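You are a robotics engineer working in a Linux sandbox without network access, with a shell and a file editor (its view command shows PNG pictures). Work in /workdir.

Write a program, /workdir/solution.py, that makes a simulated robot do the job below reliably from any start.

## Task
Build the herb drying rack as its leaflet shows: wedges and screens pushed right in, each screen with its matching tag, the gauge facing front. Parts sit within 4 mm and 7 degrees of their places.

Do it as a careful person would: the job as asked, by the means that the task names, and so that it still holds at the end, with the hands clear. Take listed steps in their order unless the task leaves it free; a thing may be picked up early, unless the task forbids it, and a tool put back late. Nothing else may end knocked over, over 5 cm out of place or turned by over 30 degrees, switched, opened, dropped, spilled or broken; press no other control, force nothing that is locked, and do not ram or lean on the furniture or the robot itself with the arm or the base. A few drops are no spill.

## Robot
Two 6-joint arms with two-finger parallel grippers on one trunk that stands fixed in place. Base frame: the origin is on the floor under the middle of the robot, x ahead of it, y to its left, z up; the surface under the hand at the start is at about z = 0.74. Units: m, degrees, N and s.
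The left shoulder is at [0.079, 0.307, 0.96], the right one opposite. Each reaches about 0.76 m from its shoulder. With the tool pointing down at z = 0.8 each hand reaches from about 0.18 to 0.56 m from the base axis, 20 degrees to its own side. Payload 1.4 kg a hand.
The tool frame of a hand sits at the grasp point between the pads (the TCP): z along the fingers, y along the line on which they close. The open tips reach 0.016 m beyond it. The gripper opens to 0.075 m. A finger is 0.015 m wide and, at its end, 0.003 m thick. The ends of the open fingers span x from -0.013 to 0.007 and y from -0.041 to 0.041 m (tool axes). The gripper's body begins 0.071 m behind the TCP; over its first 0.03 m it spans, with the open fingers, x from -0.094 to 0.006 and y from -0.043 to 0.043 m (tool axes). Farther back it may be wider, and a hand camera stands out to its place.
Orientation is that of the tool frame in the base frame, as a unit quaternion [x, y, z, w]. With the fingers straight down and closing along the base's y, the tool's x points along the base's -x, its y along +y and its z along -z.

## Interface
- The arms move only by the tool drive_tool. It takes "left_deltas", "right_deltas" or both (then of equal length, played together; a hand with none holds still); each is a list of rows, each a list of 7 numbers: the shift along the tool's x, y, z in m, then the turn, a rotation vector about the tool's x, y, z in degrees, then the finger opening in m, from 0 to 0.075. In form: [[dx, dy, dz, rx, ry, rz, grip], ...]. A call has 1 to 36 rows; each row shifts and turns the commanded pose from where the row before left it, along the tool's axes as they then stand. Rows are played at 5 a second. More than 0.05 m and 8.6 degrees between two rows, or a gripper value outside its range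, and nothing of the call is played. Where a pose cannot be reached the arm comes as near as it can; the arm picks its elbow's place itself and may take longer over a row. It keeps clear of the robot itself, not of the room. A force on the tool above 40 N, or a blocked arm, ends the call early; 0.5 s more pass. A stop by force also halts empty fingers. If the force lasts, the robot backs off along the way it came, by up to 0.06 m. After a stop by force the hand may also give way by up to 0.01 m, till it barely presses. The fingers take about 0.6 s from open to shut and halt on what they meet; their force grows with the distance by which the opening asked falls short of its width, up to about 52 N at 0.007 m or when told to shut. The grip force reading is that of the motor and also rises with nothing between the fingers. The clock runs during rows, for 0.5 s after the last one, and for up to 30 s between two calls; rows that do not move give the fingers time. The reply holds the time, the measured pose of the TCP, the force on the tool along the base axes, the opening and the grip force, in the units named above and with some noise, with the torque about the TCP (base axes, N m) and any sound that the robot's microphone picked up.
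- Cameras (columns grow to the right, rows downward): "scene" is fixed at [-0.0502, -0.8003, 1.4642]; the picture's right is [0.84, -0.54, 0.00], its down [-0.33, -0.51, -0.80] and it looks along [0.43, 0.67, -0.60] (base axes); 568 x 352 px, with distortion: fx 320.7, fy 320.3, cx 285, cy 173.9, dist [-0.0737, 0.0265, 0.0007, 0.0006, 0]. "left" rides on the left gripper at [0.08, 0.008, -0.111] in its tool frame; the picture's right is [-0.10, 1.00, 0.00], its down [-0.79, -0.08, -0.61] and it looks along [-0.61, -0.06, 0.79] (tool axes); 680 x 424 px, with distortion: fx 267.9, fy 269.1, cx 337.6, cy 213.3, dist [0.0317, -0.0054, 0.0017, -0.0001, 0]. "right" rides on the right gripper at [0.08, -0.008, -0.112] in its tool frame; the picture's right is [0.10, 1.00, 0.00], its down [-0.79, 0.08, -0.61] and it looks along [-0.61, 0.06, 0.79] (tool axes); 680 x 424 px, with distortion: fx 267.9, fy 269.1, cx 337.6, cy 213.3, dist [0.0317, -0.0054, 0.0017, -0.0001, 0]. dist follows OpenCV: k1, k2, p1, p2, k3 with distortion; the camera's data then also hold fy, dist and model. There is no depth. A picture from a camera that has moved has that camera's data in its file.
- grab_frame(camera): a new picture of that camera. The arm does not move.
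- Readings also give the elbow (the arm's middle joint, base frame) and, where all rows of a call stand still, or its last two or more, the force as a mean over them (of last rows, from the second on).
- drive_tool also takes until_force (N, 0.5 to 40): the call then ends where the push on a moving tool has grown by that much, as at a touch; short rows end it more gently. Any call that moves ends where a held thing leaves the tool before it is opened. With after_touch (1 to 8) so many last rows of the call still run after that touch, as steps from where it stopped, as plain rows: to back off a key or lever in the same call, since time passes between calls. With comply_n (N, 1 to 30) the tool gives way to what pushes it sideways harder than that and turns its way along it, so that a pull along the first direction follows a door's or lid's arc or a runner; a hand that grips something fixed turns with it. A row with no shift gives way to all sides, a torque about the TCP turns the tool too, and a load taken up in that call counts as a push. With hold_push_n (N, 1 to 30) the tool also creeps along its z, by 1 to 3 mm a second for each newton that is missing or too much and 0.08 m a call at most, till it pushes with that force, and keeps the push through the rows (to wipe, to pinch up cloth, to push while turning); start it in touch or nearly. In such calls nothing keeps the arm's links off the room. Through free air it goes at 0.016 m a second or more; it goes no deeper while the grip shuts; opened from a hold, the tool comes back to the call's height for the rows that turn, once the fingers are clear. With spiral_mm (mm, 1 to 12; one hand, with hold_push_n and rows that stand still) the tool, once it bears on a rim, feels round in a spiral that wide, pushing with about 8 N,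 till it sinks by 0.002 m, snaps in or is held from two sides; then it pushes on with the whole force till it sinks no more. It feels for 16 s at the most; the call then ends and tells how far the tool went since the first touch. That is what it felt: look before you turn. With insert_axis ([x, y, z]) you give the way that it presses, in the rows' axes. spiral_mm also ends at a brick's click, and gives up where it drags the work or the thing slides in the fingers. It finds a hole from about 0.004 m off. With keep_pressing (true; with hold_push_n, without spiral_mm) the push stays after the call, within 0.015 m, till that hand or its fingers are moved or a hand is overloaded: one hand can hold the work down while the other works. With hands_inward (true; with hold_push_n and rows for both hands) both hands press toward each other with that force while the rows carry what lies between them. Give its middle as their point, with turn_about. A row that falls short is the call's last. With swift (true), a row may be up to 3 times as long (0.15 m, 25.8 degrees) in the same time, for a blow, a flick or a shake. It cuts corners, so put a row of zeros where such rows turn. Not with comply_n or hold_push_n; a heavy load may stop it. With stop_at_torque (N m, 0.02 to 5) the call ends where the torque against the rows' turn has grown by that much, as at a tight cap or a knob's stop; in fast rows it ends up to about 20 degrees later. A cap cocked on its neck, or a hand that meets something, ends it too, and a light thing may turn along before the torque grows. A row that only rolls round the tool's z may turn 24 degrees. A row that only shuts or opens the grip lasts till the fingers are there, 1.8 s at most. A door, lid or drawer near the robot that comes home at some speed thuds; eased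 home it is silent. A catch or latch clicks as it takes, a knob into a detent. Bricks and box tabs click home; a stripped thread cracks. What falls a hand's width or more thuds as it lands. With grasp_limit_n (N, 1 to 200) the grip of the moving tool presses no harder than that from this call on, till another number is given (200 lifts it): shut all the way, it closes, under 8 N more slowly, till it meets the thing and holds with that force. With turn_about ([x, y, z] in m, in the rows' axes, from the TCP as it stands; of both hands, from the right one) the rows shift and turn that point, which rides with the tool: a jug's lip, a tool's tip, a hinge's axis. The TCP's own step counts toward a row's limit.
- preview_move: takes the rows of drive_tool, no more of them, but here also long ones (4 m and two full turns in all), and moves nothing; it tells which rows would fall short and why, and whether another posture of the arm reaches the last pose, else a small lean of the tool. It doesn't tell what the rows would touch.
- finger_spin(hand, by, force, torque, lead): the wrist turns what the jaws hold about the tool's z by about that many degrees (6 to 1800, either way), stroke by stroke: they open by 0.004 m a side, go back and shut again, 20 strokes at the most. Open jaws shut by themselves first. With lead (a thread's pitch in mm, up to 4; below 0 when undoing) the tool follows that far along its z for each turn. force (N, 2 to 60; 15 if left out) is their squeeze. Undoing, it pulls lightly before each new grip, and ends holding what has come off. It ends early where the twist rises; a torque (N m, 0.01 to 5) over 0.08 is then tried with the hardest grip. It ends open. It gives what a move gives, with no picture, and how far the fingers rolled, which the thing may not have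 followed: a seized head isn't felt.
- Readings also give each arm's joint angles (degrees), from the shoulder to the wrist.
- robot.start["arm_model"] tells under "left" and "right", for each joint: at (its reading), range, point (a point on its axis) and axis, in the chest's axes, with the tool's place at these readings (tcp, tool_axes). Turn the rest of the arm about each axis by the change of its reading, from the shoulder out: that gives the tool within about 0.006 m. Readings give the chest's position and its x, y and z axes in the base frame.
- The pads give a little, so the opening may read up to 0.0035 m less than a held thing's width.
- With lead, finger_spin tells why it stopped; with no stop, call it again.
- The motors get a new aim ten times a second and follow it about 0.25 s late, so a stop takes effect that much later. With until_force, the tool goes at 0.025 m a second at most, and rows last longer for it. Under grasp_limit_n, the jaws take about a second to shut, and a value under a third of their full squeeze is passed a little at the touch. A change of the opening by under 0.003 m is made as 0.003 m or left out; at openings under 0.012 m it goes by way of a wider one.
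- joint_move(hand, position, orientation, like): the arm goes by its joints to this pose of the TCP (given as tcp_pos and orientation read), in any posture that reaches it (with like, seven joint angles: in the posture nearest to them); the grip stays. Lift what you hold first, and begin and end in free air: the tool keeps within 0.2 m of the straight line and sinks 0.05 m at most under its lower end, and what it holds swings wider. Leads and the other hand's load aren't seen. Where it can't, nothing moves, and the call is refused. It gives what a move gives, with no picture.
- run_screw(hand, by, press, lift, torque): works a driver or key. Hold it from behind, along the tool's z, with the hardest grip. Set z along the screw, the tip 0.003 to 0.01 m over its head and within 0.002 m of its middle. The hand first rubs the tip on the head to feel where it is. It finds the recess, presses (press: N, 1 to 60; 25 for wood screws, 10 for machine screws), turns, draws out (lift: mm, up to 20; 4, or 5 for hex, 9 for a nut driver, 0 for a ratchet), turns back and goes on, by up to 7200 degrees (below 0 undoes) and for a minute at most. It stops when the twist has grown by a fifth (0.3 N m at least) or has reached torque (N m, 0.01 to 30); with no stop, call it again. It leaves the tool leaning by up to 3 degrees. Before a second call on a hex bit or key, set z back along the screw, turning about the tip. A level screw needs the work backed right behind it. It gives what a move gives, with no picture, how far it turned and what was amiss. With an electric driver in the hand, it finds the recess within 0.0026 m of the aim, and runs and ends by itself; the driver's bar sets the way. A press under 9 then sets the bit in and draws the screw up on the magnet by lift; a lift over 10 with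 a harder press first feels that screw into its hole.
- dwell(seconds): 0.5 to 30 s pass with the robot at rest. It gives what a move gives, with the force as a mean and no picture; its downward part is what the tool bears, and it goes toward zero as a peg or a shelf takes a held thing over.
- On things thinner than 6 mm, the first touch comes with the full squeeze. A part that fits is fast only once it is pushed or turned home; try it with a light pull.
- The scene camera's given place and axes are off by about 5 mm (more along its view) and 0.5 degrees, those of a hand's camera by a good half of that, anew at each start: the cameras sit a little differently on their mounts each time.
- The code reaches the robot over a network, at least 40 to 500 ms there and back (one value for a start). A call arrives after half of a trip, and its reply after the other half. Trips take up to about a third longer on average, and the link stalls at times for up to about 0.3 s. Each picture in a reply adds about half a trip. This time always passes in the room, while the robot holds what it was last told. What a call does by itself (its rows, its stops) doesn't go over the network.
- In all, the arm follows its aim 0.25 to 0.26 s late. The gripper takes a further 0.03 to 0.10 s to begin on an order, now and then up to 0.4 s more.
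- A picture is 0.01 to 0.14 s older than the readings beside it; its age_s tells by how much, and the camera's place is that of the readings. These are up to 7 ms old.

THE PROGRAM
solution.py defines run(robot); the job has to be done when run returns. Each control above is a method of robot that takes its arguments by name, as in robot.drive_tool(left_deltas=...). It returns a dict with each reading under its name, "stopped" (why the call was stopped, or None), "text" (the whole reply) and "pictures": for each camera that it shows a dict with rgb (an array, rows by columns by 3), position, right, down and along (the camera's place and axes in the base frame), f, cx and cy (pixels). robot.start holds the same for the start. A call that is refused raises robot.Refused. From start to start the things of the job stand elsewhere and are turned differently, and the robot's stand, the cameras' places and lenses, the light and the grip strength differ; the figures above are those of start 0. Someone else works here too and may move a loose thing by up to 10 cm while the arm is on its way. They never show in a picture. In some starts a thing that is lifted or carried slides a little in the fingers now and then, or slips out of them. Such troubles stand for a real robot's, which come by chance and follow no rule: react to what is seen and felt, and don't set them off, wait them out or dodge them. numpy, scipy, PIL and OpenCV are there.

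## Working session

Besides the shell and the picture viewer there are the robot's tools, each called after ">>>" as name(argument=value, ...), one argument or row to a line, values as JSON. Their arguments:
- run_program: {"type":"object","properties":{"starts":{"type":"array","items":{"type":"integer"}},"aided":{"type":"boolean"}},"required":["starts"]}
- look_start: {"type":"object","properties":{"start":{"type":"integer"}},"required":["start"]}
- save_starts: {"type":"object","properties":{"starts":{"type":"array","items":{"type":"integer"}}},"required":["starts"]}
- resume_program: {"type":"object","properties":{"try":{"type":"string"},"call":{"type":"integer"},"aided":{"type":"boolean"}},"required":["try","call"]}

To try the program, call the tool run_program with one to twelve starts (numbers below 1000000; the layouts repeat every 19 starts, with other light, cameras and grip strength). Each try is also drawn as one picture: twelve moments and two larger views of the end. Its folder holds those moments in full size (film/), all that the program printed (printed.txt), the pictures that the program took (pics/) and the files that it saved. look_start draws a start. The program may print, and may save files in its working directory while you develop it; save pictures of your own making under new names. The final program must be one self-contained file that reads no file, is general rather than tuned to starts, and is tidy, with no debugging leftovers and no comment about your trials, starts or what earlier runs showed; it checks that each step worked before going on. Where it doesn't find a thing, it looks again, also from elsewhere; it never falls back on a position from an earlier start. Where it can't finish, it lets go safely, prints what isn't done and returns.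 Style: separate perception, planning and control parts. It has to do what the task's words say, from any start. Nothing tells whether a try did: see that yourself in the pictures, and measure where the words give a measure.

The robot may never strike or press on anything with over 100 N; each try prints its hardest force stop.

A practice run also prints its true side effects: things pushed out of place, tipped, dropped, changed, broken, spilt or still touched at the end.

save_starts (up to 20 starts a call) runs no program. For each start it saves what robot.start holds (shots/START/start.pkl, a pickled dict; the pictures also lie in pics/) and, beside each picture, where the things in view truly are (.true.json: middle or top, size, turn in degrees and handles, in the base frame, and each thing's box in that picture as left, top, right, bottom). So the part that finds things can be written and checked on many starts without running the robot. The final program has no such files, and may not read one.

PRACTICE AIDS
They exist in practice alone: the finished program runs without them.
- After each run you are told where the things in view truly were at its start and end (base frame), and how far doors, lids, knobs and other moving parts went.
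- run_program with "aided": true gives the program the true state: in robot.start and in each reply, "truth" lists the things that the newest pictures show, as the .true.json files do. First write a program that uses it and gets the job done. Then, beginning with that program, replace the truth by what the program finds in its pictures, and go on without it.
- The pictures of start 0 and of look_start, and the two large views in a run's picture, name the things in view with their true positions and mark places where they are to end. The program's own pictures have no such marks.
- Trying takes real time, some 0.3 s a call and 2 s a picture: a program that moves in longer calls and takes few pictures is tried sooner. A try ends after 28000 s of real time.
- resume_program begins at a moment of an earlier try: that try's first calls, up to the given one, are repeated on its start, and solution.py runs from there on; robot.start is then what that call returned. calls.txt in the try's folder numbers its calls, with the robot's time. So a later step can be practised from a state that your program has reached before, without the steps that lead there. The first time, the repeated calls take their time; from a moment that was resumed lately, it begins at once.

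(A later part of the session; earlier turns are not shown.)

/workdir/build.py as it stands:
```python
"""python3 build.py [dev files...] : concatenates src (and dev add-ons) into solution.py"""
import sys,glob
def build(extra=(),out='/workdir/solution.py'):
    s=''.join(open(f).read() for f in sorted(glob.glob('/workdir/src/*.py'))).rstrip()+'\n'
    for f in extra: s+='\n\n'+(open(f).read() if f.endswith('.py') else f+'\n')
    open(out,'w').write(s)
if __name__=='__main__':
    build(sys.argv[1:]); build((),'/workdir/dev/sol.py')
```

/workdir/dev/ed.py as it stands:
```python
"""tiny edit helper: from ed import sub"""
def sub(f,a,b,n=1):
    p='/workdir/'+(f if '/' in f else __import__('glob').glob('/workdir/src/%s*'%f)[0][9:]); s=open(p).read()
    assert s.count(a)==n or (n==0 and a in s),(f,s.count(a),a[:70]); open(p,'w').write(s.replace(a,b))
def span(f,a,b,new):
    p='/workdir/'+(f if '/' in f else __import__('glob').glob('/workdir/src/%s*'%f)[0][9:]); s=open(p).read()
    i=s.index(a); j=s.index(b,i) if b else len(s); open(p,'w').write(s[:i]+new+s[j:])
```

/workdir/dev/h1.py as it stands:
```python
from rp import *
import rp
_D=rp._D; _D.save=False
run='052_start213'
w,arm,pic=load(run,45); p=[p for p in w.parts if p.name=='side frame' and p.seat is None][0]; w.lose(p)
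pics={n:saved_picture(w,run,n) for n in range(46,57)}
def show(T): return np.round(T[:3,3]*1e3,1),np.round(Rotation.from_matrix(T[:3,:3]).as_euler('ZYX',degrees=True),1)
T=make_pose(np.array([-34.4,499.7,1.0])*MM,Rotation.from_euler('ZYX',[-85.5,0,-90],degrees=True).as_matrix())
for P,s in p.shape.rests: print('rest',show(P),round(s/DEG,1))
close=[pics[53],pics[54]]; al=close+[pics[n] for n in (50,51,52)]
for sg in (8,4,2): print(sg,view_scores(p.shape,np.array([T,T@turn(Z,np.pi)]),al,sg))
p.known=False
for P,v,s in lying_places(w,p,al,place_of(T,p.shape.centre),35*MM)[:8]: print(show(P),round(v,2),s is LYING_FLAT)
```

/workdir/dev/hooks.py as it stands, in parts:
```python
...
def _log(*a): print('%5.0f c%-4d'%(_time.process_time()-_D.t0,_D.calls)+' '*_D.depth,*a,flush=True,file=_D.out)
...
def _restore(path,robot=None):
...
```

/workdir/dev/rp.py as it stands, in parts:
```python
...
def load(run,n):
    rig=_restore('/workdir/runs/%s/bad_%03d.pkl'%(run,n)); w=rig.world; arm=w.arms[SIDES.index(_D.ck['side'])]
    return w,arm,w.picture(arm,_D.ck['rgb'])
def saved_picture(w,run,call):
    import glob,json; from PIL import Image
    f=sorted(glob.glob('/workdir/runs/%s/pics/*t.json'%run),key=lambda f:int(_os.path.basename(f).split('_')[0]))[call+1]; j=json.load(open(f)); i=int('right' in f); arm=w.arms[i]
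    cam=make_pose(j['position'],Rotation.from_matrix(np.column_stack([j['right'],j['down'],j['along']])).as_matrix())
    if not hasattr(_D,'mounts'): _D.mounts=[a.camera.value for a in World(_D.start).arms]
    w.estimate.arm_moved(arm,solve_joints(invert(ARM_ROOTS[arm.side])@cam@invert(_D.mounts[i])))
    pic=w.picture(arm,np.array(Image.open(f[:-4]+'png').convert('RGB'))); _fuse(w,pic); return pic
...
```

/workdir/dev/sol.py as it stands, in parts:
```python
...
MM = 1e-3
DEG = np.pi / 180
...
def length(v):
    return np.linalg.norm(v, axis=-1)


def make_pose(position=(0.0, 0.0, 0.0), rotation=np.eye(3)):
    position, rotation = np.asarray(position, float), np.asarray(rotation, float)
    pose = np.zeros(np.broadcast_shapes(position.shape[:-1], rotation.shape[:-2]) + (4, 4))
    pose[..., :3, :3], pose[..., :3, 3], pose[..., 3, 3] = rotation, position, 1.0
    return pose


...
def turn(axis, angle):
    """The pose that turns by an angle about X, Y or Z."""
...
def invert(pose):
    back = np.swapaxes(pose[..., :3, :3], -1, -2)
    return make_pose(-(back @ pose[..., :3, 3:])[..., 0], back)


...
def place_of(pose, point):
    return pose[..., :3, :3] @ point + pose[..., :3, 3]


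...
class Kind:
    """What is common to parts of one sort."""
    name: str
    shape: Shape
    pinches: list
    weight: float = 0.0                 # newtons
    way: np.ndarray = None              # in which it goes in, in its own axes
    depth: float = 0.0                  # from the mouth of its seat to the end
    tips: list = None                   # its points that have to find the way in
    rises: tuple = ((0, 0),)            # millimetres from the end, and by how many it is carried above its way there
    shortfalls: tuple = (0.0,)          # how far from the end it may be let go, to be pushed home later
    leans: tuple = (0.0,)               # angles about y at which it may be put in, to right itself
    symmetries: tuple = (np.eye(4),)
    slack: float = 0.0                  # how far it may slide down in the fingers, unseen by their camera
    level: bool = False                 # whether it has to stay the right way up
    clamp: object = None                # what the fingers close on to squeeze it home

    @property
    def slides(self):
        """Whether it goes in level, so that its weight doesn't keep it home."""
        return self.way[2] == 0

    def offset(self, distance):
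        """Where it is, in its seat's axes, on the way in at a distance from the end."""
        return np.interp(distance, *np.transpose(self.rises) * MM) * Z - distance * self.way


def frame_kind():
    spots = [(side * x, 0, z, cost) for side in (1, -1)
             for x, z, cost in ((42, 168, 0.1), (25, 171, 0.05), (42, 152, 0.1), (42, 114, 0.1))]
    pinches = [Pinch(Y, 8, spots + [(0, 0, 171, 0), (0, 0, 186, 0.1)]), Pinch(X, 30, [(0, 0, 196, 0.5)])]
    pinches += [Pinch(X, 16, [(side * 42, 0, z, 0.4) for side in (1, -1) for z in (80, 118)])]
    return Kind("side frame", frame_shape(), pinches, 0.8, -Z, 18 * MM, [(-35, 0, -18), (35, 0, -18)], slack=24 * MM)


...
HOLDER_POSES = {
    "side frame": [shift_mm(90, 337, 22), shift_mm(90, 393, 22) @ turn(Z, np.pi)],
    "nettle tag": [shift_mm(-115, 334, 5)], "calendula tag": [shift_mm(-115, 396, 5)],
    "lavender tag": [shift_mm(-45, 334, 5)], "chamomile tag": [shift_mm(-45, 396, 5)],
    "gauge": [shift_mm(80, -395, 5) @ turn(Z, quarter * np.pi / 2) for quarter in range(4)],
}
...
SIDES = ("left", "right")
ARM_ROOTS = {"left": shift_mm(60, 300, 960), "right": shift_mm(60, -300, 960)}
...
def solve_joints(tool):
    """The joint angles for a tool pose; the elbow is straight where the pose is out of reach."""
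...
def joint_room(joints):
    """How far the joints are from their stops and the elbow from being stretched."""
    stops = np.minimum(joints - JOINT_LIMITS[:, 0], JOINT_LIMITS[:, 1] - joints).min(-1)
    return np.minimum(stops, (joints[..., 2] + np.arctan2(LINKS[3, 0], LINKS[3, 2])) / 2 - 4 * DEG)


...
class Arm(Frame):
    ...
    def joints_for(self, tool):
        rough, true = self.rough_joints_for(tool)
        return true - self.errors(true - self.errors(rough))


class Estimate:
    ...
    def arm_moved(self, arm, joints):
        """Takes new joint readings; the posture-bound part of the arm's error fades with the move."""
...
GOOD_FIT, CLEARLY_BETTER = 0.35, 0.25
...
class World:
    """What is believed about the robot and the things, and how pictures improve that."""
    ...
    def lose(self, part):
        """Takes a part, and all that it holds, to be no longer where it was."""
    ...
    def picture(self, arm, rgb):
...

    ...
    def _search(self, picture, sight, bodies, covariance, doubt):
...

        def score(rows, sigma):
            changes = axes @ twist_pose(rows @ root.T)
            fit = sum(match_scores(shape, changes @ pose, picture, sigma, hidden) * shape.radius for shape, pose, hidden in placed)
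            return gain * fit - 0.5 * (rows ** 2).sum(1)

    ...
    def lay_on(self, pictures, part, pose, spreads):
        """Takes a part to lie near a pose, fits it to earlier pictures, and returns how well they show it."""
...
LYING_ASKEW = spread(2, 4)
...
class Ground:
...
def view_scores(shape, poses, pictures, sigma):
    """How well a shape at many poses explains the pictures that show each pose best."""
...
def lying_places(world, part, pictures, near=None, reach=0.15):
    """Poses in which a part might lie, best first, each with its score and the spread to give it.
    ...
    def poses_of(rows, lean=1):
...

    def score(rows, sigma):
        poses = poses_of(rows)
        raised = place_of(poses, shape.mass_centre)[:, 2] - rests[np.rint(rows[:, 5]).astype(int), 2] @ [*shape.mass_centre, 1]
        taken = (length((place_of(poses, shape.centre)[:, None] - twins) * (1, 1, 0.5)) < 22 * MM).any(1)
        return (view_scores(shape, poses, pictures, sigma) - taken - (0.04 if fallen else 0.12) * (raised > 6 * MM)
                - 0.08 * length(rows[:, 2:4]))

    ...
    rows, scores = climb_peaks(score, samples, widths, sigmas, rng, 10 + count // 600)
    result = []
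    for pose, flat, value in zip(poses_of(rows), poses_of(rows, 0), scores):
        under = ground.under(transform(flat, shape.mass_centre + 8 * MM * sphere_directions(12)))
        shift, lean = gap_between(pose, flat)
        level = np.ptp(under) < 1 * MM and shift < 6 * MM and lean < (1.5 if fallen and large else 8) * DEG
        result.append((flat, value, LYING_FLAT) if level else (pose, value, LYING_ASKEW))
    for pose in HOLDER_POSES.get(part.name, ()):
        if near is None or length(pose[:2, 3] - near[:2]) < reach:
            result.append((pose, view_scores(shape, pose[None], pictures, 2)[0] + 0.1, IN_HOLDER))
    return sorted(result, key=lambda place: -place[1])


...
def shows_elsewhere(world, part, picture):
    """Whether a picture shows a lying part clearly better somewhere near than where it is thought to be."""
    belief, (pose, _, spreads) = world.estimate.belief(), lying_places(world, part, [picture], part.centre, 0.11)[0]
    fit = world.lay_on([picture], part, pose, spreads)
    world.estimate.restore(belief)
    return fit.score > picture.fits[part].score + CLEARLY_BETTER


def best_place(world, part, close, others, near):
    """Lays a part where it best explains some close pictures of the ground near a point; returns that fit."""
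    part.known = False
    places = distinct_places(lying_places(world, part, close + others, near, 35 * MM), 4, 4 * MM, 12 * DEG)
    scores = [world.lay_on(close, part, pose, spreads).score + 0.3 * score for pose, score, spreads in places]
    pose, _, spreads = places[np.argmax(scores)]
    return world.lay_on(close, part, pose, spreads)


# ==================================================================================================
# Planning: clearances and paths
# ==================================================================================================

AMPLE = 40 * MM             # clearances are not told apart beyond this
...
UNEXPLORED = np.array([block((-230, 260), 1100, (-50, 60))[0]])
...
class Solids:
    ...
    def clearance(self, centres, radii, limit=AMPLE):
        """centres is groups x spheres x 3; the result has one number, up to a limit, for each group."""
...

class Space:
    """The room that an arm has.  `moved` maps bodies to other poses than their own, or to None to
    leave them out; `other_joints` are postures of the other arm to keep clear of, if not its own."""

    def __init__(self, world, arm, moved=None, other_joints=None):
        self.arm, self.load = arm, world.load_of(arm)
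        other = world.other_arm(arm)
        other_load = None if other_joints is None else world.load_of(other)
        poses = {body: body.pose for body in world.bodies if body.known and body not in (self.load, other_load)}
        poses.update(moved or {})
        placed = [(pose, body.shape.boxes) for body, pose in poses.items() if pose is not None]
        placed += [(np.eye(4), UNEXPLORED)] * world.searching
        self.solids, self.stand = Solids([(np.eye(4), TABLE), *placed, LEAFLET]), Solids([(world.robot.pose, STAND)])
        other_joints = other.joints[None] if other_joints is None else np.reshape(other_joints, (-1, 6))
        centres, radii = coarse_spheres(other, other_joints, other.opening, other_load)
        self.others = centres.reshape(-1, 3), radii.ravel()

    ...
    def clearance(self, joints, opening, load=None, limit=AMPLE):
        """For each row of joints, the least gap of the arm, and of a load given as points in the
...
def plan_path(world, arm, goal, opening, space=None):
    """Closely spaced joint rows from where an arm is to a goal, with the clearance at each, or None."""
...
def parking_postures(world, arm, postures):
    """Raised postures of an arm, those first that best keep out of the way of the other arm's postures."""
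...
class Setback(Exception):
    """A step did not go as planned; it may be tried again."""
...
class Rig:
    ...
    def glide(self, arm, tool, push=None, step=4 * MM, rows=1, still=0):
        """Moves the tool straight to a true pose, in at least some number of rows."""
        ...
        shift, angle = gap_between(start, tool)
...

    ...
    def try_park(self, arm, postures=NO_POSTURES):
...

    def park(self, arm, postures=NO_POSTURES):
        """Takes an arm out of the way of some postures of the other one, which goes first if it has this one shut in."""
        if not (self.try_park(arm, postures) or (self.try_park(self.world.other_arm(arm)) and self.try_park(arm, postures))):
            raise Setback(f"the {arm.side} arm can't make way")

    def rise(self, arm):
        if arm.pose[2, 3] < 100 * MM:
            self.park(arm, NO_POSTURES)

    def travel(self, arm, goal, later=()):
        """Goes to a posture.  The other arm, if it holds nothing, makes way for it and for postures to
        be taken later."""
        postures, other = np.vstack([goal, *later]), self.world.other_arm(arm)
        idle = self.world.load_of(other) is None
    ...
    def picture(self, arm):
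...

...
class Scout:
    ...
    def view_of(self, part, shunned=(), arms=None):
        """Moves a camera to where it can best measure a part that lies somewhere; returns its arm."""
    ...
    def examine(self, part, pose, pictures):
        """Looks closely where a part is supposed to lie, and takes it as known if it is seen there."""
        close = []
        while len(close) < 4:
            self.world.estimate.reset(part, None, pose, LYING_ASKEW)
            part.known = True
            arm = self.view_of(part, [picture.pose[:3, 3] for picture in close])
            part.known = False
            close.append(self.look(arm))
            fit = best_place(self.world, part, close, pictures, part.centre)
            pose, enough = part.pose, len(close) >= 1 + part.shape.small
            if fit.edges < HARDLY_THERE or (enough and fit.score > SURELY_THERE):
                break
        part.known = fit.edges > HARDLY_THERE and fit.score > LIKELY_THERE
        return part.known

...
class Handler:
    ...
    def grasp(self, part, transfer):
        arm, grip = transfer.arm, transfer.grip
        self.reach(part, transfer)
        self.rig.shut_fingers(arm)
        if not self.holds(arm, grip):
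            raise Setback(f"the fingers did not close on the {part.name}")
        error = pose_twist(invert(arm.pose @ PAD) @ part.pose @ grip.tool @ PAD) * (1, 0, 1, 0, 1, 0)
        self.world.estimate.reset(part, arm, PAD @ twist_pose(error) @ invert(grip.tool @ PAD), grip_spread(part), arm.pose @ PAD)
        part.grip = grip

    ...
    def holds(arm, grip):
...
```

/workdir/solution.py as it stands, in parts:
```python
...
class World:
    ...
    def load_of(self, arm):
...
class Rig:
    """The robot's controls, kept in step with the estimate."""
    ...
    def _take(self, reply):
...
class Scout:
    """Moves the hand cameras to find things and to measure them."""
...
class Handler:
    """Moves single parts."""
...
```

```bash
cd /workdir/dev; export OMP_NUM_THREADS=1 OPENBLAS_NUM_THREADS=1; cat > h2.py <<'E'
from rp import *
import rp
_D=rp._D; _D.save=False
run='049_start121'
def show(T): return np.round(T[:3,3]*1e3,1),np.round(Rotation.from_matrix(T[:3,:3]).as_euler('ZYX',degrees=True),1)
import glob
rig=rp._restore(glob.glob('/workdir/runs/%s/ck_00*'%run)[0]); w=rig.world; p=w.parts[0]; w.arms[0].opening=0.026
pic=saved_picture(w,run,21); print(pic.fits[p])
for i in range(3):
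    P,v,s=lying_places(w,p,[pic],p.centre,0.11)[0]; print(show(P),v, shows_elsewhere(w,p,pic))
E
python3 h2.py 2>&1 | tail; grep -n -B2 -A25 "^class Part" ../src/40_estimate.py; grep -n "lost_at" ../src/*.py; grep -n -A8 "^def seat_pose" ../src/52_grips.py
```

```text
Fit(edges=np.float64(0.6858278183006239), colour=np.float32(0.26000005), extent=np.float64(1026.1759491140028))
(array([ 90., 393.,  22.]), array([180.,   0.,   0.])) 0.3391280951323332 True
(array([ 90., 393.,  22.]), array([180.,   0.,   0.])) 0.3391280951323332 True
(array([ 90., 393.,  22.]), array([180.,   0.,   0.])) 0.3391280951323332 True
53-
54-
55:class Part(Body):
56-    """A loose part of the kit.  grip is how it was last taken, seat its place in the rack once it is
57-    there, and lost_at where it was last if it has gone missing."""
58-
59-    def __init__(self, kind):
60-        super().__init__(kind.name, kind.shape, known=False)
61-        self.kind, self.grip, self.seat, self.lost_at = kind, None, None, None
62-
63-
64-class Arm(Frame):
65-    """An arm.  As a frame it is the true pose of the tool, and its value is the error terms."""
66-
67-    def __init__(self, side, robot_frame):
68-        super().__init__(Frame(robot_frame, ARM_ROOTS[side]), ARM_ERROR_USUAL)
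69-        self.side = side
70-        self.camera = Frame(self, np.eye(4))
71-        self.joints = solve_joints(HOME_POSE)
72-        self.heading_drift = 0.0
73-        self.opening = FULL_OPENING
74-
75-    def own_errors(self, poses):
76-        return (joint_error_factors(poses, self.heading_drift) * self.value[6:].reshape(4, 6)).sum(-2)
77-
78-    def errors(self, joints):
79-        poses, twist = link_poses(joints), self.value[:6]
80-        return self.own_errors(poses) + share_factors(poses, twist) @ twist
../src/40_estimate.py:57:    there, and lost_at where it was last if it has gone missing."""
../src/40_estimate.py:61:        self.kind, self.grip, self.seat, self.lost_at = kind, None, None, None
../src/44_world.py:138:        part.value, part.lost_at = part.pose, part.centre
../src/46_find.py:78:    shape, rng, fallen = part.shape, world.rng, part.lost_at is not None
../src/70_scout.py:112:        circles = [(part.lost_at, reach) for reach in (0.13, 0.25) if part.lost_at is not None] + 2 * [(None, None)]
../src/78_build.py:22:        world, last_pose, lost_at, part.seat = self.world, part.pose, part.lost_at, seat
../src/78_build.py:29:            part.lost_at = lost_at
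../src/78_build.py:35:        at_seat = part.lost_at is not None and (seat.vain_searches or length(part.lost_at - home) < part.kind.depth + 2 * HOVER)
121:def seat_pose(world, seat):
122-    """Where a seat is, going by the parts that hold it."""
123-    if not seat.holders:
124-        return world.base.pose @ seat.nominal
125-    poses = [holder.part.pose @ invert(holder.nominal) @ seat.nominal for holder in seat.holders]
126-    if len(poses) == 1:
127-        return poses[0]
128-    right, left = (place_of(pose, side * FRAME_OFFSET * MM * Y) for pose, side in zip(poses, (-1, 1)))
129-    rotation = blend(*poses, [0.5])[0, :3, :3]
```

```bash
cd /workdir/dev; export OMP_NUM_THREADS=1 OPENBLAS_NUM_THREADS=1; cat > h3.py <<'E'
from rp import *
import rp,glob,json,time
_D=rp._D; _D.save=False
def show(T): return np.round(T[:3,3]*1e3,1),np.round(T[:3,2],2)
rig=rp._restore(glob.glob('/workdir/runs/052_start226/ck_01*')[0]); w=rig.world
mounts=[a.camera.value for a in World(_D.start).arms]
def put(n,i):
    j=json.load(open('/workdir/runs/050_start226/pics/%03d_%s.json'%(n,SIDES[i]))); arm=w.arms[i]
    cam=make_pose(j['position'],Rotation.from_matrix(np.column_stack([j['right'],j['down'],j['along']])).as_matrix())
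    w.estimate.arm_moved(arm,solve_joints(invert(ARM_ROOTS[arm.side])@cam@invert(mounts[i])))
put(392,0); put(402,1); arm=w.arms[1]; P=arm.pose; arm.opening=0.02
for d in (0,0.03):
    w.estimate.arm_moved(arm,arm.joints_for(P@make_pose(d*Z)))
    print(show(arm.pose),np.round(arm.joints/DEG),joint_room(arm.joints)/DEG,Space(w,arm).clearance(arm.joints[None],arm.opening)*1e3)
    for g in parking_postures(w,arm,w.arms[0].joints[None])[:3]:
        t=time.time(); print(np.round(g/DEG),plan_path(w,arm,g,arm.opening) is not None,round(time.time()-t,1))
E
python3 h3.py 2>&1 | tail
```

```text
(array([-206.6, -289.1,   90.3]), array([ 0. , -0.6, -0.8])) [ 34.  22.  43.  53. -28. -43.] 32.18352725257803 [26.4]
[37. -6. 19. 76. -2. 58.] True 0.1
[ 38. -16.  35.  48. -48.  58.] True 0.1
[ 19.  -0.   9.  70. -16.  53.] True 0.1
(array([-205.8, -307.4,   67. ]), array([ 0. , -0.6, -0.8])) [ 30.  25.  47.  44. -30. -47.] 37.963857161357 [20.6]
[ 36.   2.   9.  61. -30.  55.] True 0.1
[24.  6.  4. 71. -1. 15.] True 0.1
[35.  7.  1. 69. -4. 21.] True 0.1
```

```bash
cd /workdir/dev; export OMP_NUM_THREADS=1 OPENBLAS_NUM_THREADS=1; cat > e1.py <<'E'
from ed import *
sub('46','''    def score(rows, sigma):
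        poses = poses_of(rows)
''','''    def taken(poses):
        return (length((place_of(poses, shape.centre)[..., None, :] - twins) * (1, 1, 0.5)) < 22 * MM).any(-1)

    def score(rows, sigma):
        poses = poses_of(rows)
''')
sub('46','''        taken = (length((place_of(poses, shape.centre)[:, None] - twins) * (1, 1, 0.5)) < 22 * MM).any(1)
        return (view_scores(shape, poses, pictures, sigma) - taken - (0.04''','''        return (view_scores(shape, poses, pictures, sigma) - taken(poses) - (0.04''')
sub('46','''        if near is None or length(pose[:2, 3] - near[:2]) < reach:
''','''        if (near is None or length(pose[:2, 3] - near[:2]) < reach) and not taken(pose):
''')
sub('46','''    return fit.score > picture.fits[part].score + CLEARLY_BETTER
''','''    return fit.score > picture.fits[part].score + CLEARLY_BETTER and fit.extent > picture.fits[part].extent / 2
''')
sub('46','''    scores = [world.lay_on(close, part, pose, spreads).score + 0.3 * score for pose, score, spreads in places]
    pose, _, spreads = places[np.argmax(scores)]
    return world.lay_on(close, part, pose, spreads)
''','''    scores = [world.lay_on(close, part, pose, spreads).score + 0.3 * score for pose, score, spreads in places]
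    pose, _, spreads = places[np.argmax(scores)]
    if part.kind.look_alike is not None:
        fit, other_way = world.lay_on(close, part, pose, spreads), part.pose @ part.kind.look_alike
        if world.lay_on(close, part, other_way, LYING_ASKEW).score > fit.score + CLEARLY_BETTER / 2:
            pose, spreads = other_way, LYING_ASKEW
    return world.lay_on(close, part, pose, spreads)
''')
sub('25','''    slack: float = 0.0 ''','''    look_alike: np.ndarray = None       # a turn that hardly changes its look, but is no symmetry
    slack: float = 0.0 ''')
sub('25','''[(-35, 0, -18), (35, 0, -18)], slack=24 * MM)''','''[(-35, 0, -18), (35, 0, -18)],
                look_alike=turn(Z, np.pi), slack=24 * MM)''')
sub('70','''            arm = self.view_of(part, [picture.pose[:3, 3] for picture in close])
            part.known = False
''','''            try:
                arm = self.view_of(part, [picture.pose[:3, 3] for picture in close])
            finally:
                part.known = False
''')
sub('50','''class Space:
''','''def hiding_places(world):
    """The poses and boxes of missing parts in the holders and seats at which they were lost."""
    for part in (part for part in world.parts if not part.known and part.lost_at is not None):
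        seats = [world.base.pose @ seat.nominal for seat in world.seats if seat.kind is part.kind]
        for pose in [*HOLDER_POSES.get(part.name, ()), *seats]:
            if length(place_of(pose, part.shape.centre) - part.lost_at) < AMPLE:
                yield pose, part.shape.boxes


class Space:
''')
sub('50','''        placed += [(np.eye(4), UNEXPLORED)] * world.searching
''','''        placed += [(np.eye(4), UNEXPLORED)] * world.searching + list(hiding_places(world))
''')
sub('60','''self.try_park(arm, postures))):
            raise Setback(f"the {arm.side} arm can't make way")
''','''self.try_park(arm, postures))):
            self.back_out(arm)
            raise Setback(f"the {arm.side} arm can't make way")

    def back_out(self, arm):
        """Draws a hand a little way back along its fingers, if that gives it more room."""
        tools = np.array([arm.pose, arm.pose @ make_pose(-AMPLE * Z)])
        here, there = Space(self.world, arm).clearance(arm.joints_for(tools), arm.opening)
        if there > here:
            self.glide(arm, tools[1])
''')
sub('74','''        if not self.holds(arm, grip):
            raise Setback(f"the fingers did not close on the {part.name}")
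''','''        if not self.holds(arm, grip):
            if part.parent is None and arm.opening < grip.width:
                self.world.lose(part)
            raise Setback(f"the fingers did not close on the {part.name}")
''')
E
PYTHONPATH=. python3 e1.py; grep -n -A14 "^def assume_seated" ../src/*.py; cd ..; python3 build.py; cd dev; python3 h2.py;  sed -i '/^for P,s in p.shape.rests/,$d' h1.py; cat >> h1.py <<'E'
for k in range(53,57):
    close=[pics[n] for n in range(53,k+1)]
    f=best_place(w,p,close,[pics[n] for n in (50,51,52)],place_of(T,p.shape.centre)); print(k,'best %.2f %.2f'%(f.edges,f.score),show(p.pose))
E
python3 h1.py
```

```text
../src/52_grips.py:149:def assume_seated(world, part, seat, short, doubt):
../src/52_grips.py-150-    """Takes a part to be in a seat, and to stick out of it by about some distance."""
../src/52_grips.py-151-    part.seat, seat.part, holder, way = seat, part, world.holders_of(seat)[0], part.kind.way
../src/52_grips.py-152-    play = spread(0.6 + np.abs(way) * doubt / MM, 1 + doubt / MM if part.shape.small else 0.35)
../src/52_grips.py-153-    world.estimate.reset(part, holder, invert(holder.pose) @ seat_pose(world, seat) @ make_pose(-short * way), play)
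../src/52_grips.py-154-
../src/52_grips.py-155-
../src/52_grips.py-156-def seat_stations(world, seat):
../src/52_grips.py-157-    kind, pose = seat.kind, seat_pose(world, seat)
../src/52_grips.py-158-    return [Station(pose @ make_pose(kind.offset(short)) @ turn(Y, lean) @ symmetry,
../src/52_grips.py-159-                    pose[:3, :3] @ (kind.offset(kind.depth + HOVER + kind.slack) - kind.offset(short)),
../src/52_grips.py-160-                    0.4 * (short > 0) + 0.4 * (lean != 0), seat=seat, short=short, attitude=turn(Y, lean) @ symmetry)
../src/52_grips.py-161-            for short in kind.shortfalls for lean in kind.leans for symmetry in kind.symmetries]
../src/52_grips.py-162-
../src/52_grips.py-163-
Fit(edges=np.float64(0.6858278183006239), colour=np.float32(0.26000005), extent=np.float64(1026.1759491140028))
(array([ 57.1, 476.8,  50. ]), array([ 69.4, -90. ,   0. ])) 0.0 False
(array([166.9, 244.1,  50. ]), array([97.9, 90. ,  0. ])) 0.0 False
(array([207. , 394.8, 167.9]), array([172.3,  88.6, -13.9])) 0.04541995728267357 False
53 best 0.82 1.12 (array([-33.8, 501.5,   0. ]), array([-85.4,   0.3, -89.8]))
54 best 0.90 1.22 (array([-34.4, 500.4,   0.8]), array([-85.4,   0.2, -89.8]))
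55 best 0.95 1.28 (array([-34.5, 500. ,   0.9]), array([-85.2,   0.1, -89.9]))
56 best 0.93 1.21 (array([-34.4, 500.3,   1. ]), array([-85.2,   0.2, -90. ]))<sys>:0: UserWarning: Gimbal lock detected. Setting third angle to zero since it is not possible to uniquely determine all angles.
```

```bash
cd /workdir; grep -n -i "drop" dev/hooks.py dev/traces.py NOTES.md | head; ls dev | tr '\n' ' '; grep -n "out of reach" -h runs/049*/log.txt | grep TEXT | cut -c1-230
```

```text
data.py e1.py e10.py e11.py e12.py e130.py e131.py e132.py e133.py e134.py e135.py e136.py e137.py e138.py e139.py e2.py e3.py e4.py e5.py e6.py e7.py e8.py e9.py ed.py explib.py fin.py g1.py g2.py g2a.txt g3.py g4.py g5.py g6.py g7.py g8.py h1.py h2.py h3.py hooks.py k1.py k2.py k3.py k4.py k5.py k6.py k7.py kin.py kin2.py lay.py lib0.py lint.py m1.py m2.py m3.py m4.py m5.py meas.py mmodel.py mo.py mp.py p1.py plain_v1.py r1.py rp.py run_data.py run_exp1.py run_exp2.py run_exp3.py run_exp4.py run_exp5.py run_exp6.py run_exp7.py run_exp8.py run_prev.py run_steps.py run_survey.py s1.py sh.py show.py sol.py survey1.py survey2.py t1.py t10.py t11.py t12.py t13.py t14.py t2.py t20.py t21.py t22.py t23.py t24.py t25.py t26.py t27.py t28.py t29.py t3.py t30.py t31.py t32.py t33.py t34.py t35.py t36.py t37.py t38.py t39.py t4.py t40.py t41.py t42.py t43.py t44.py t45.py t46.py t47.py t48.py t49.py t5.py t50.py t51.py t52.py t53.py t54.py t55.py t56.py t57.py t58.py t59.py t6.py t60.py t7.py t8.py t9.py traces.py vis.py x1.py x2.py x3.py zo.py zr.py 319:  132 c338   TEXT right hand out of reach, approached as far as the arm can: row 1 (row 1: the arm would meet the robot's body; short by 0.003 m and 0.0 degrees)
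337:  138 c352   TEXT right hand out of reach, approached as far as the arm can: row 1 (row 1: the arm would meet the robot's body; short by 0.003 m and 0.0 degrees)
735:  394 c834   TEXT left hand out of reach, approached as far as the arm can: row 4 (row 4: the arm would meet the robot's body; short by 0.004 m and 0.0 degrees)
327:  138 c332   TEXT right hand out of reach, approached as far as the arm can: row 1 (row 1: the arm would meet the robot's body; short by 0.004 m and 0.0 degrees)
528:  275 c535   TEXT left hand out of reach, approached as far as the arm can: row 5 (row 5: the arm would meet the robot's body; short by 0.004 m and 0.0 degrees)
548:  297 c549   TEXT left hand out of reach, approached as far as the arm can: row 5 (row 5: the arm would meet the robot's body; short by 0.004 m and 0.0 degrees)
580:  325 c582   TEXT right hand out of reach, approached as far as the arm can: row 19 (row 19: the arm would meet the robot's body; short by 0.005 m and 1.0 degrees)
```

```bash
cd /workdir; cat > dev/inject.py <<'E'
# dev: fault injection
_I=type('I',(),dict(rng=None,armed=False,done=False,n=0))
_carry0,_still0,_drive0=Handler.carry,Scout.still_lies,Rig.drive
def _irng(rig):
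    if _I.rng is None:
        _I.rng=np.random.default_rng(int(abs(sum(rig.robot.start['pictures']['scene']['position']))*1e5)+ISEED)
        _I.alarm=_I.rng.random()<ALARM; _I.target=TARGETS[_I.rng.integers(len(TARGETS))]; _log('INJECT plan',_I.alarm,_I.target)
    return _I.rng
def _still(s,a,p):
    _irng(s.rig); r=_still0(s,a,p)
    if _I.alarm: _I.alarm=False; _log('INJECT alarm'); return False
    return r
def _carry(s,part,station):
    _irng(s.rig); _I.armed=not _I.done and next(x for x in s.world.seats if x.part is None).name==_I.target
    try: return _carry0(s,part,station)
    finally: _I.armed=False
def _drive(s,arm,aims,leads,still=0,**o):
    if _I.armed and s.world.load_of(arm) is not None and len(aims)>6:
        _I.armed,_I.done=False,True; k=_I.rng.integers(2,len(aims)); _drive0(s,arm,aims[:k],leads[:k]); _log('INJECT drop',k,len(aims))
        s.robot.drive_tool(**{arm.side+'_deltas':[[0]*6+[min(arm.opening+0.02,0.075)]]*5})
        s._take(s.robot.drive_tool(**{arm.side+'_deltas':[[0]*7]*2}))
        for e in s.world.arms: s.orders[e].in_doubt=True
        raise Setback('injected drop')
    return _drive0(s,arm,aims,leads,still,**o)
Handler.carry,Scout.still_lies,Rig.drive=_carry,_still,_drive
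E
cat > di <<'E'
#!/bin/bash
cd /workdir; python3 build.py dev/hooks.py dev/traces.py dev/inject.py dev/run_steps.py "CK=None;STEPS=14;ISEED=0;ALARM=0;$1" && tail -1 solution.py && (cd /tmp && python3 -c "import runpy;runpy.run_path('/workdir/solution.py');print('imports')")
E
chmod +x di; ./di "STEPS=2;ALARM=0.6;TARGETS=['right frame','left frame']"
```

```text
CK=None;STEPS=14;ISEED=0;ALARM=0;STEPS=2;ALARM=0.6;TARGETS=['right frame','left frame']
imports
```

>>> run_program(
  starts=[209,213,210,226,215,217,219,222],
  aided=true,
)

```text
start 209: the program ran to its end; ended at 999 s after 359 calls; force stops 0; side effects: none; picture: runs/053_start209/film.png
truly, at the start (base frame, m): side frame middle [0.575, 0.26, 0.872], turned -95.0 degrees; side frame middle [0.57, 0.208, 0.872], turned 85.0 degrees; top bar middle [0.474, -0.455, 0.76], turned -5.0 degrees; wedge key middle [0.4, -0.573, 0.752], turned 117.0 degrees; wedge key middle [0.257, -0.479, 0.764], turned 27.0 degrees; humidity gauge middle [0.498, -0.523, 0.788], turned -95.0 degrees; nettle screen middle [0.357, -0.32, 0.76], turned -95.0 degrees; nettle tag middle [0.366, 0.22, 0.771], turned -95.0 degrees; calendula screen middle [0.551, 0.075, 0.76], turned -95.0 degrees; calendula tag middle [0.371, 0.282, 0.771], turned -95.0 degrees; lavender screen middle [0.392, 0.089, 0.76], turned -95.0 degrees; lavender tag middle [0.435, 0.214, 0.771], turned -95.0 degrees; chamomile screen middle [0.516, -0.334, 0.76], turned -95.0 degrees; chamomile tag middle [0.441, 0.276, 0.771], turned -95.0 degrees; teal work board middle [0.452, -0.122, 0.757], turned -95.0 degrees; rack base middle [0.527, -0.129, 0.765], turned -95.0 degrees
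truly, at the end (base frame, m): side frame middle [0.52, -0.198, 0.876], turned 85.0 degrees; side frame middle [0.652, 0.098, 0.765], turned 175.0 degrees; top bar middle [0.474, -0.455, 0.76], turned -5.0 degrees; wedge key middle [0.4, -0.573, 0.752], turned 117.0 degrees; wedge key middle [0.257, -0.479, 0.764], turned 27.0 degrees; humidity gauge middle [0.498, -0.523, 0.788], turned -95.0 degrees; nettle screen middle [0.357, -0.32, 0.76], turned -95.0 degrees; calendula screen middle [0.54, 0.067, 0.76], turned -95.0 degrees; lavender screen middle [0.392, 0.089, 0.76], turned -95.0 degrees; chamomile screen middle [0.516, -0.334, 0.76], turned -95.0 degrees; chamomile tag middle [0.441, 0.276, 0.771], turned -95.0 degrees; teal work board middle [0.452, -0.122, 0.757], turned -95.0 degrees; rack base middle [0.527, -0.129, 0.765], turned -95.0 degrees
Setback: the side frame isn't where it was
Setback: injected drop
Setback: no way was found to handle the side frame
Setback: no way was found to handle the side frame
Setback: no way was found to handle the side frame
Setback: no way was found to handle the side frame
Setback: no way was found to handle the side frame
Setback: no way was found to handle the side frame
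Setback: no way was found to handle the side frame
Setback: no way was found to handle the side frame
Setback: no way was found to handle the side frame
Setback: no way was found to handle the side frame
Setback: no way was found to handle the side frame
Setback: no way was found to handle the side frame
Setback: no way was found to handle the side frame
Setback: no way was found to handle the side frame
Setback: no way was found to handle the side frame
UNDONE ['left frame'] True

start 213: the program ran to its end; ended at 375 s after 161 calls; force stops 0; side effects: none; picture: runs/053_start213/film.png
truly, at the start (base frame, m): side frame middle [0.575, 0.399, 0.872], turned -92.0 degrees; side frame middle [0.573, 0.347, 0.872], turned 88.0 degrees; top bar middle [0.359, -0.396, 0.76], turned -172.0 degrees; wedge key middle [0.338, -0.034, 0.764], turned 64.0 degrees; wedge key middle [0.578, -0.452, 0.747], turned 8.0 degrees; humidity gauge middle [0.542, -0.3, 0.783], turned -14.0 degrees; nettle screen middle [0.386, -0.19, 0.76], turned -92.0 degrees; nettle tag middle [0.368, 0.35, 0.771], turned -92.0 degrees; calendula screen middle [0.561, 0.214, 0.76], turned -92.0 degrees; calendula tag middle [0.37, 0.412, 0.771], turned -92.0 degrees; lavender screen middle [0.384, 0.212, 0.76], turned -119.0 degrees; lavender tag middle [0.438, 0.347, 0.771], turned -92.0 degrees; chamomile screen middle [0.546, -0.196, 0.76], turned -92.0 degrees; chamomile tag middle [0.44, 0.409, 0.771], turned -92.0 degrees; plantain salve tin middle [0.373, -0.616, 0.749], turned -92.0 degrees; teal work board middle [0.471, 0.012, 0.757], turned -92.0 degrees
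truly, at the end (base frame, m): side frame middle [0.549, 0.079, 0.876], turned -92.0 degrees; side frame middle [0.543, -0.061, 0.876], turned 88.0 degrees; top bar middle [0.359, -0.396, 0.76], turned -172.0 degrees; wedge key middle [0.578, -0.452, 0.747], turned 8.0 degrees; humidity gauge middle [0.542, -0.3, 0.783], turned -14.0 degrees; nettle screen middle [0.386, -0.19, 0.76], turned -92.0 degrees; nettle tag middle [0.368, 0.35, 0.771], turned -92.0 degrees; calendula screen middle [0.561, 0.214, 0.76], turned -92.0 degrees; calendula tag middle [0.37, 0.412, 0.771], turned -92.0 degrees; lavender screen middle [0.384, 0.212, 0.76], turned -119.0 degrees; lavender tag middle [0.438, 0.347, 0.771], turned -92.0 degrees; chamomile screen middle [0.546, -0.196, 0.76], turned -92.0 degrees; chamomile tag middle [0.44, 0.409, 0.771], turned -92.0 degrees; teal work board middle [0.471, 0.012, 0.757], turned -92.0 degrees; rack base middle [0.546, 0.009, 0.765], turned -92.0 degrees; herb drying rack leaflet middle [0.814, -0.089, 0.873], turned -83.0 degrees
solution.py:3439: UserWarning: Gimbal lock detected. Setting third angle to zero since it is not possible to uniquely determine all angles.
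  if not quiet: _log(_n,' '.join(s for s in map(_short,[*a,*k.values()]) if s!='.')); _D.depth+=1
Setback: the side frame isn't where it was
Setback: injected drop

start 210: the program ran to its end; ended at 1089 s after 390 calls; force stops 0; side effects: none; picture: runs/053_start210/film.png
truly, at the start (base frame, m): side frame middle [0.495, 0.283, 0.872], turned -90.0 degrees; side frame middle [0.496, 0.231, 0.872], turned 90.0 degrees; top bar middle [0.398, -0.528, 0.76], turned 117.0 degrees; wedge key middle [0.217, -0.454, 0.747], turned -32.0 degrees; wedge key middle [0.279, -0.533, 0.764], turned 67.0 degrees; humidity gauge middle [0.486, -0.503, 0.788], turned -90.0 degrees; nettle screen middle [0.328, -0.313, 0.76], turned -90.0 degrees; nettle tag middle [0.291, 0.226, 0.771], turned -90.0 degrees; calendula screen middle [0.488, 0.097, 0.76], turned -90.0 degrees; calendula tag middle [0.29, 0.288, 0.771], turned -90.0 degrees; lavender screen middle [0.328, 0.097, 0.76], turned -90.0 degrees; lavender tag middle [0.361, 0.226, 0.771], turned -90.0 degrees; chamomile screen middle [0.488, -0.313, 0.76], turned -90.0 degrees; chamomile tag middle [0.36, 0.288, 0.771], turned -90.0 degrees; teal work board middle [0.406, -0.108, 0.757], turned -90.0 degrees; rack base middle [0.481, -0.108, 0.765], turned -90.0 degrees
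truly, at the end (base frame, m): side frame middle [0.495, 0.283, 0.872], turned -90.0 degrees; side frame middle [0.652, 0.037, 0.816], turned 13.0 degrees; top bar middle [0.398, -0.528, 0.76], turned 117.0 degrees; humidity gauge middle [0.486, -0.503, 0.788], turned -90.0 degrees; nettle screen middle [0.328, -0.313, 0.76], turned -90.0 degrees; nettle tag middle [0.291, 0.226, 0.771], turned -90.0 degrees; calendula screen middle [0.488, 0.097, 0.76], turned -90.0 degrees; calendula tag middle [0.29, 0.288, 0.771], turned -90.0 degrees; lavender screen middle [0.328, 0.097, 0.76], turned -90.0 degrees; lavender tag middle [0.361, 0.226, 0.771], turned -90.0 degrees; chamomile screen middle [0.488, -0.313, 0.76], turned -90.0 degrees; chamomile tag middle [0.36, 0.288, 0.771], turned -90.0 degrees; plantain salve tin middle [0.331, -0.739, 0.749], turned -90.0 degrees; wrapped soap middle [0.491, -0.769, 0.749], turned -6.0 degrees
Setback: the side frame isn't where it was
Setback: injected drop
Setback: the side frame was not found
Setback: the side frame was not found
solution.py:3439: UserWarning: Gimbal lock detected. Setting third angle to zero since it is not possible to uniquely determine all angles.
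  if not quiet: _log(_n,' '.join(s for s in map(_short,[*a,*k.values()]) if s!='.')); _D.depth+=1
Setback: the side frame was not found
Setback: the side frame was not found
Setback: the side frame was not found
UNDONE ['right frame'] True

start 226: the program ran to its end; ended at 345 s after 141 calls; force stops 0; side effects: none; picture: runs/053_start226/film.png
truly, at the start (base frame, m): side frame middle [0.618, 0.338, 0.872], turned -97.0 degrees; side frame middle [0.612, 0.287, 0.872], turned 83.0 degrees; top bar middle [0.496, -0.373, 0.76], turned -7.0 degrees; wedge key middle [0.451, -0.437, 0.764], turned -66.0 degrees; wedge key middle [0.592, -0.456, 0.764], turned -161.0 degrees; humidity gauge middle [0.52, -0.474, 0.783], turned -147.0 degrees; nettle screen middle [0.383, -0.235, 0.76], turned -97.0 degrees; nettle tag middle [0.408, 0.305, 0.771], turned -97.0 degrees; calendula screen middle [0.607, 0.161, 0.76], turned -12.0 degrees; calendula tag middle [0.415, 0.367, 0.771], turned -97.0 degrees; lavender screen middle [0.408, 0.144, 0.76], turned -168.0 degrees; lavender tag middle [0.477, 0.297, 0.771], turned -97.0 degrees; chamomile screen middle [0.542, -0.253, 0.76], turned -97.0 degrees; chamomile tag middle [0.485, 0.359, 0.771], turned -97.0 degrees; teal work board middle [0.484, -0.04, 0.757], turned -97.0 degrees; rack base middle [0.559, -0.048, 0.765], turned -97.0 degrees
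truly, at the end (base frame, m): side frame middle [0.566, 0.021, 0.876], turned -96.0 degrees; side frame middle [0.551, -0.118, 0.876], turned 84.0 degrees; top bar middle [0.496, -0.373, 0.76], turned -7.0 degrees; wedge key middle [0.451, -0.437, 0.764], turned -66.0 degrees; wedge key middle [0.592, -0.456, 0.764], turned -161.0 degrees; humidity gauge middle [0.52, -0.474, 0.783], turned -147.0 degrees; nettle screen middle [0.383, -0.235, 0.76], turned -97.0 degrees; nettle tag middle [0.408, 0.305, 0.771], turned -97.0 degrees; calendula screen middle [0.607, 0.161, 0.76], turned -12.0 degrees; calendula tag middle [0.415, 0.367, 0.771], turned -97.0 degrees; lavender screen middle [0.408, 0.144, 0.76], turned -168.0 degrees; lavender tag middle [0.477, 0.297, 0.771], turned -97.0 degrees; chamomile screen middle [0.542, -0.253, 0.76], turned -97.0 degrees; teal work board middle [0.484, -0.04, 0.757], turned -97.0 degrees; rack base middle [0.559, -0.048, 0.765], turned -97.0 degrees; herb drying rack leaflet middle [0.775, -0.209, 0.873], turned -97.0 degrees
Setback: the side frame isn't where it was
Setback: injected drop

start 215: the program ran to its end; ended at 302 s after 129 calls; force stops 0; side effects: none; picture: runs/053_start215/film.png
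truly, at the start (base frame, m): side frame middle [0.525, 0.359, 0.872], turned -90.0 degrees; side frame middle [0.525, 0.307, 0.872], turned 90.0 degrees; top bar middle [0.488, -0.362, 0.76], turned 0.0 degrees; wedge key middle [0.282, -0.051, 0.764], turned -177.0 degrees; wedge key middle [0.363, -0.459, 0.764], turned -5.0 degrees; humidity gauge middle [0.518, -0.427, 0.788], turned -90.0 degrees; nettle screen middle [0.36, -0.238, 0.76], turned -90.0 degrees; nettle tag middle [0.32, 0.301, 0.771], turned -90.0 degrees; calendula screen middle [0.518, 0.173, 0.76], turned -90.0 degrees; calendula tag middle [0.32, 0.363, 0.771], turned -90.0 degrees; lavender screen middle [0.358, 0.172, 0.76], turned -90.0 degrees; lavender tag middle [0.39, 0.301, 0.771], turned -90.0 degrees; chamomile screen middle [0.52, -0.237, 0.76], turned -90.0 degrees; chamomile tag middle [0.39, 0.363, 0.771], turned -90.0 degrees; teal work board middle [0.437, -0.032, 0.757], turned -90.0 degrees; rack base middle [0.512, -0.032, 0.765], turned -90.0 degrees
truly, at the end (base frame, m): side frame middle [0.511, 0.038, 0.876], turned -90.0 degrees; side frame middle [0.512, -0.102, 0.876], turned 90.0 degrees; top bar middle [0.488, -0.362, 0.76], turned 0.0 degrees; wedge key middle [0.282, -0.051, 0.764], turned -177.0 degrees; wedge key middle [0.363, -0.459, 0.764], turned -5.0 degrees; humidity gauge middle [0.518, -0.427, 0.788], turned -90.0 degrees; nettle screen middle [0.36, -0.238, 0.76], turned -90.0 degrees; nettle tag middle [0.32, 0.301, 0.771], turned -90.0 degrees; calendula screen middle [0.518, 0.173, 0.76], turned -90.0 degrees; calendula tag middle [0.32, 0.363, 0.771], turned -90.0 degrees; lavender screen middle [0.358, 0.172, 0.76], turned -90.0 degrees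; lavender tag middle [0.39, 0.301, 0.771], turned -90.0 degrees; chamomile screen middle [0.52, -0.237, 0.76], turned -90.0 degrees; chamomile tag middle [0.39, 0.363, 0.771], turned -90.0 degrees; teal work board middle [0.437, -0.032, 0.757], turned -90.0 degrees; rack base middle [0.512, -0.032, 0.765], turned -90.0 degrees
Setback: the side frame isn't where it was
Setback: injected drop

start 217: the program ran to its end; ended at 867 s after 318 calls; force stops 0; side effects: none; picture: runs/053_start217/film.png
truly, at the start (base frame, m): side frame middle [0.604, 0.313, 0.872], turned -95.0 degrees; side frame middle [0.599, 0.262, 0.872], turned 85.0 degrees; top bar middle [0.498, -0.401, 0.76], turned -5.0 degrees; wedge key middle [0.303, -0.446, 0.764], turned 130.0 degrees; wedge key middle [0.633, -0.442, 0.747], turned -90.0 degrees; humidity gauge middle [0.526, -0.514, 0.771], turned -101.0 degrees; nettle screen middle [0.382, -0.265, 0.76], turned -95.0 degrees; nettle tag middle [0.395, 0.276, 0.771], turned -95.0 degrees; calendula screen middle [0.579, 0.129, 0.76], turned -95.0 degrees; calendula tag middle [0.401, 0.337, 0.771], turned -95.0 degrees; lavender screen middle [0.42, 0.144, 0.76], turned -95.0 degrees; lavender tag middle [0.465, 0.269, 0.771], turned -95.0 degrees; chamomile screen middle [0.542, -0.279, 0.76], turned -95.0 degrees; chamomile tag middle [0.47, 0.331, 0.771], turned -95.0 degrees; teal work board middle [0.479, -0.068, 0.757], turned -95.0 degrees; rack base middle [0.553, -0.075, 0.765], turned -95.0 degrees
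truly, at the end (base frame, m): side frame middle [0.56, -0.005, 0.876], turned -95.0 degrees; side frame middle [0.547, -0.145, 0.876], turned 85.0 degrees; top bar middle [0.498, -0.401, 0.76], turned -5.0 degrees; wedge key middle [0.303, -0.446, 0.764], turned 130.0 degrees; wedge key middle [0.633, -0.442, 0.747], turned -90.0 degrees; humidity gauge middle [0.526, -0.514, 0.771], turned -101.0 degrees; nettle screen middle [0.382, -0.265, 0.76], turned -95.0 degrees; nettle tag middle [0.395, 0.276, 0.771], turned -95.0 degrees; calendula screen middle [0.579, 0.129, 0.76], turned -95.0 degrees; calendula tag middle [0.401, 0.337, 0.771], turned -95.0 degrees; lavender screen middle [0.42, 0.144, 0.76], turned -95.0 degrees; lavender tag middle [0.465, 0.269, 0.771], turned -95.0 degrees; chamomile screen middle [0.542, -0.279, 0.76], turned -95.0 degrees; chamomile tag middle [0.47, 0.331, 0.771], turned -95.0 degrees; teal work board middle [0.479, -0.068, 0.757], turned -95.0 degrees; rack base middle [0.553, -0.075, 0.765], turned -95.0 degrees
Setback: injected drop
Setback: no way was found to handle the side frame
Setback: the side frame was not found
Setback: the side frame was not found

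start 219: the program ran to its end; ended at 970 s after 350 calls; force stops 0; side effects: none; picture: runs/053_start219/film.png
truly, at the start (base frame, m): side frame middle [0.48, 0.442, 0.872], turned -88.0 degrees; side frame middle [0.482, 0.39, 0.872], turned 92.0 degrees; top bar middle [0.467, -0.28, 0.76], turned 2.0 degrees; wedge key middle [0.297, -0.383, 0.764], turned 163.0 degrees; wedge key middle [0.533, -0.34, 0.764], turned -96.0 degrees; humidity gauge middle [0.5, -0.344, 0.788], turned -88.0 degrees; nettle screen middle [0.335, -0.16, 0.76], turned -88.0 degrees; nettle tag middle [0.277, 0.378, 0.771], turned -88.0 degrees; calendula screen middle [0.479, 0.256, 0.76], turned -88.0 degrees; calendula tag middle [0.275, 0.44, 0.771], turned -88.0 degrees; lavender screen middle [0.319, 0.25, 0.76], turned -88.0 degrees; lavender tag middle [0.347, 0.38, 0.771], turned -88.0 degrees; chamomile screen middle [0.511, -0.142, 0.76], turned 91.0 degrees; chamomile tag middle [0.345, 0.442, 0.771], turned -88.0 degrees; teal work board middle [0.405, 0.048, 0.757], turned -88.0 degrees; rack base middle [0.48, 0.051, 0.765], turned -88.0 degrees
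truly, at the end (base frame, m): side frame middle [0.477, 0.121, 0.876], turned -88.0 degrees; side frame middle [0.483, -0.019, 0.876], turned 92.0 degrees; top bar middle [0.467, -0.28, 0.76], turned 2.0 degrees; wedge key middle [0.297, -0.383, 0.764], turned 163.0 degrees; wedge key middle [0.533, -0.34, 0.764], turned -96.0 degrees; humidity gauge middle [0.5, -0.344, 0.788], turned -88.0 degrees; nettle screen middle [0.335, -0.16, 0.76], turned -88.0 degrees; calendula screen middle [0.479, 0.256, 0.76], turned -88.0 degrees; lavender screen middle [0.319, 0.25, 0.76], turned -88.0 degrees; chamomile screen middle [0.511, -0.142, 0.76], turned 91.0 degrees; teal work board middle [0.405, 0.048, 0.757], turned -88.0 degrees; rack base middle [0.48, 0.051, 0.765], turned -88.0 degrees; herb drying rack leaflet middle [0.747, 0.036, 0.873], turned -90.0 degrees
Setback: the side frame isn't where it was
Setback: injected drop
Setback: the side frame was not found
solution.py:3439: UserWarning: Gimbal lock detected. Setting third angle to zero since it is not possible to uniquely determine all angles.
  if not quiet: _log(_n,' '.join(s for s in map(_short,[*a,*k.values()]) if s!='.')); _D.depth+=1
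Setback: the side frame was not found

start 222: the program ran to its end; ended at 1063 s after 391 calls; force stops 0; side effects: none; picture: runs/053_start222/film.png
truly, at the start (base frame, m): side frame middle [0.59, 0.248, 0.872], turned -94.0 degrees; side frame middle [0.586, 0.196, 0.872], turned 86.0 degrees; top bar middle [0.41, -0.529, 0.76], turned -103.0 degrees; wedge key middle [0.314, -0.44, 0.764], turned -100.0 degrees; wedge key middle [0.522, -0.458, 0.764], turned -75.0 degrees; humidity gauge middle [0.525, -0.535, 0.788], turned -94.0 degrees; nettle screen middle [0.381, -0.335, 0.76], turned -94.0 degrees; nettle tag middle [0.381, 0.206, 0.771], turned -94.0 degrees; calendula screen middle [0.569, 0.063, 0.76], turned -94.0 degrees; calendula tag middle [0.386, 0.267, 0.771], turned -94.0 degrees; lavender screen middle [0.409, 0.074, 0.76], turned -94.0 degrees; lavender tag middle [0.451, 0.201, 0.771], turned -94.0 degrees; chamomile screen middle [0.54, -0.346, 0.76], turned -94.0 degrees; chamomile tag middle [0.456, 0.262, 0.771], turned -94.0 degrees; teal work board middle [0.473, -0.136, 0.757], turned -94.0 degrees; rack base middle [0.547, -0.141, 0.765], turned -94.0 degrees
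truly, at the end (base frame, m): side frame middle [0.59, 0.248, 0.872], turned -94.0 degrees; side frame middle [0.71, -0.098, 0.827], turned 8.0 degrees; top bar middle [0.41, -0.529, 0.76], turned -103.0 degrees; wedge key middle [0.314, -0.44, 0.764], turned -100.0 degrees; wedge key middle [0.522, -0.458, 0.764], turned -75.0 degrees; humidity gauge middle [0.525, -0.535, 0.788], turned -94.0 degrees; nettle screen middle [0.381, -0.335, 0.76], turned -94.0 degrees; lavender screen middle [0.409, 0.074, 0.76], turned -94.0 degrees; chamomile screen middle [0.54, -0.346, 0.76], turned -94.0 degrees; plantain salve tin middle [0.354, -0.759, 0.749], turned -94.0 degrees; wrapped soap middle [0.511, -0.801, 0.749], turned -10.0 degrees; teal work board middle [0.473, -0.136, 0.757], turned -94.0 degrees
solution.py:3565: UserWarning: Gimbal lock detected. Setting third angle to zero since it is not possible to uniquely determine all angles.
  _after(None,'plan_transfer',lambda t,w,p,*a:_log('plan',p.name,_ts(t)))
Setback: the side frame isn't where it was
Setback: injected drop
Setback: the side frame was not found
Setback: the side frame was not found
solution.py:3439: UserWarning: Gimbal lock detected. Setting third angle to zero since it is not possible to uniquely determine all angles.
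  if not quiet: _log(_n,' '.join(s for s in map(_short,[*a,*k.values()]) if s!='.')); _D.depth+=1
Setback: the side frame was not found
Setback: the side frame was not found
Setback: the side frame was not found
UNDONE ['right frame'] True
```

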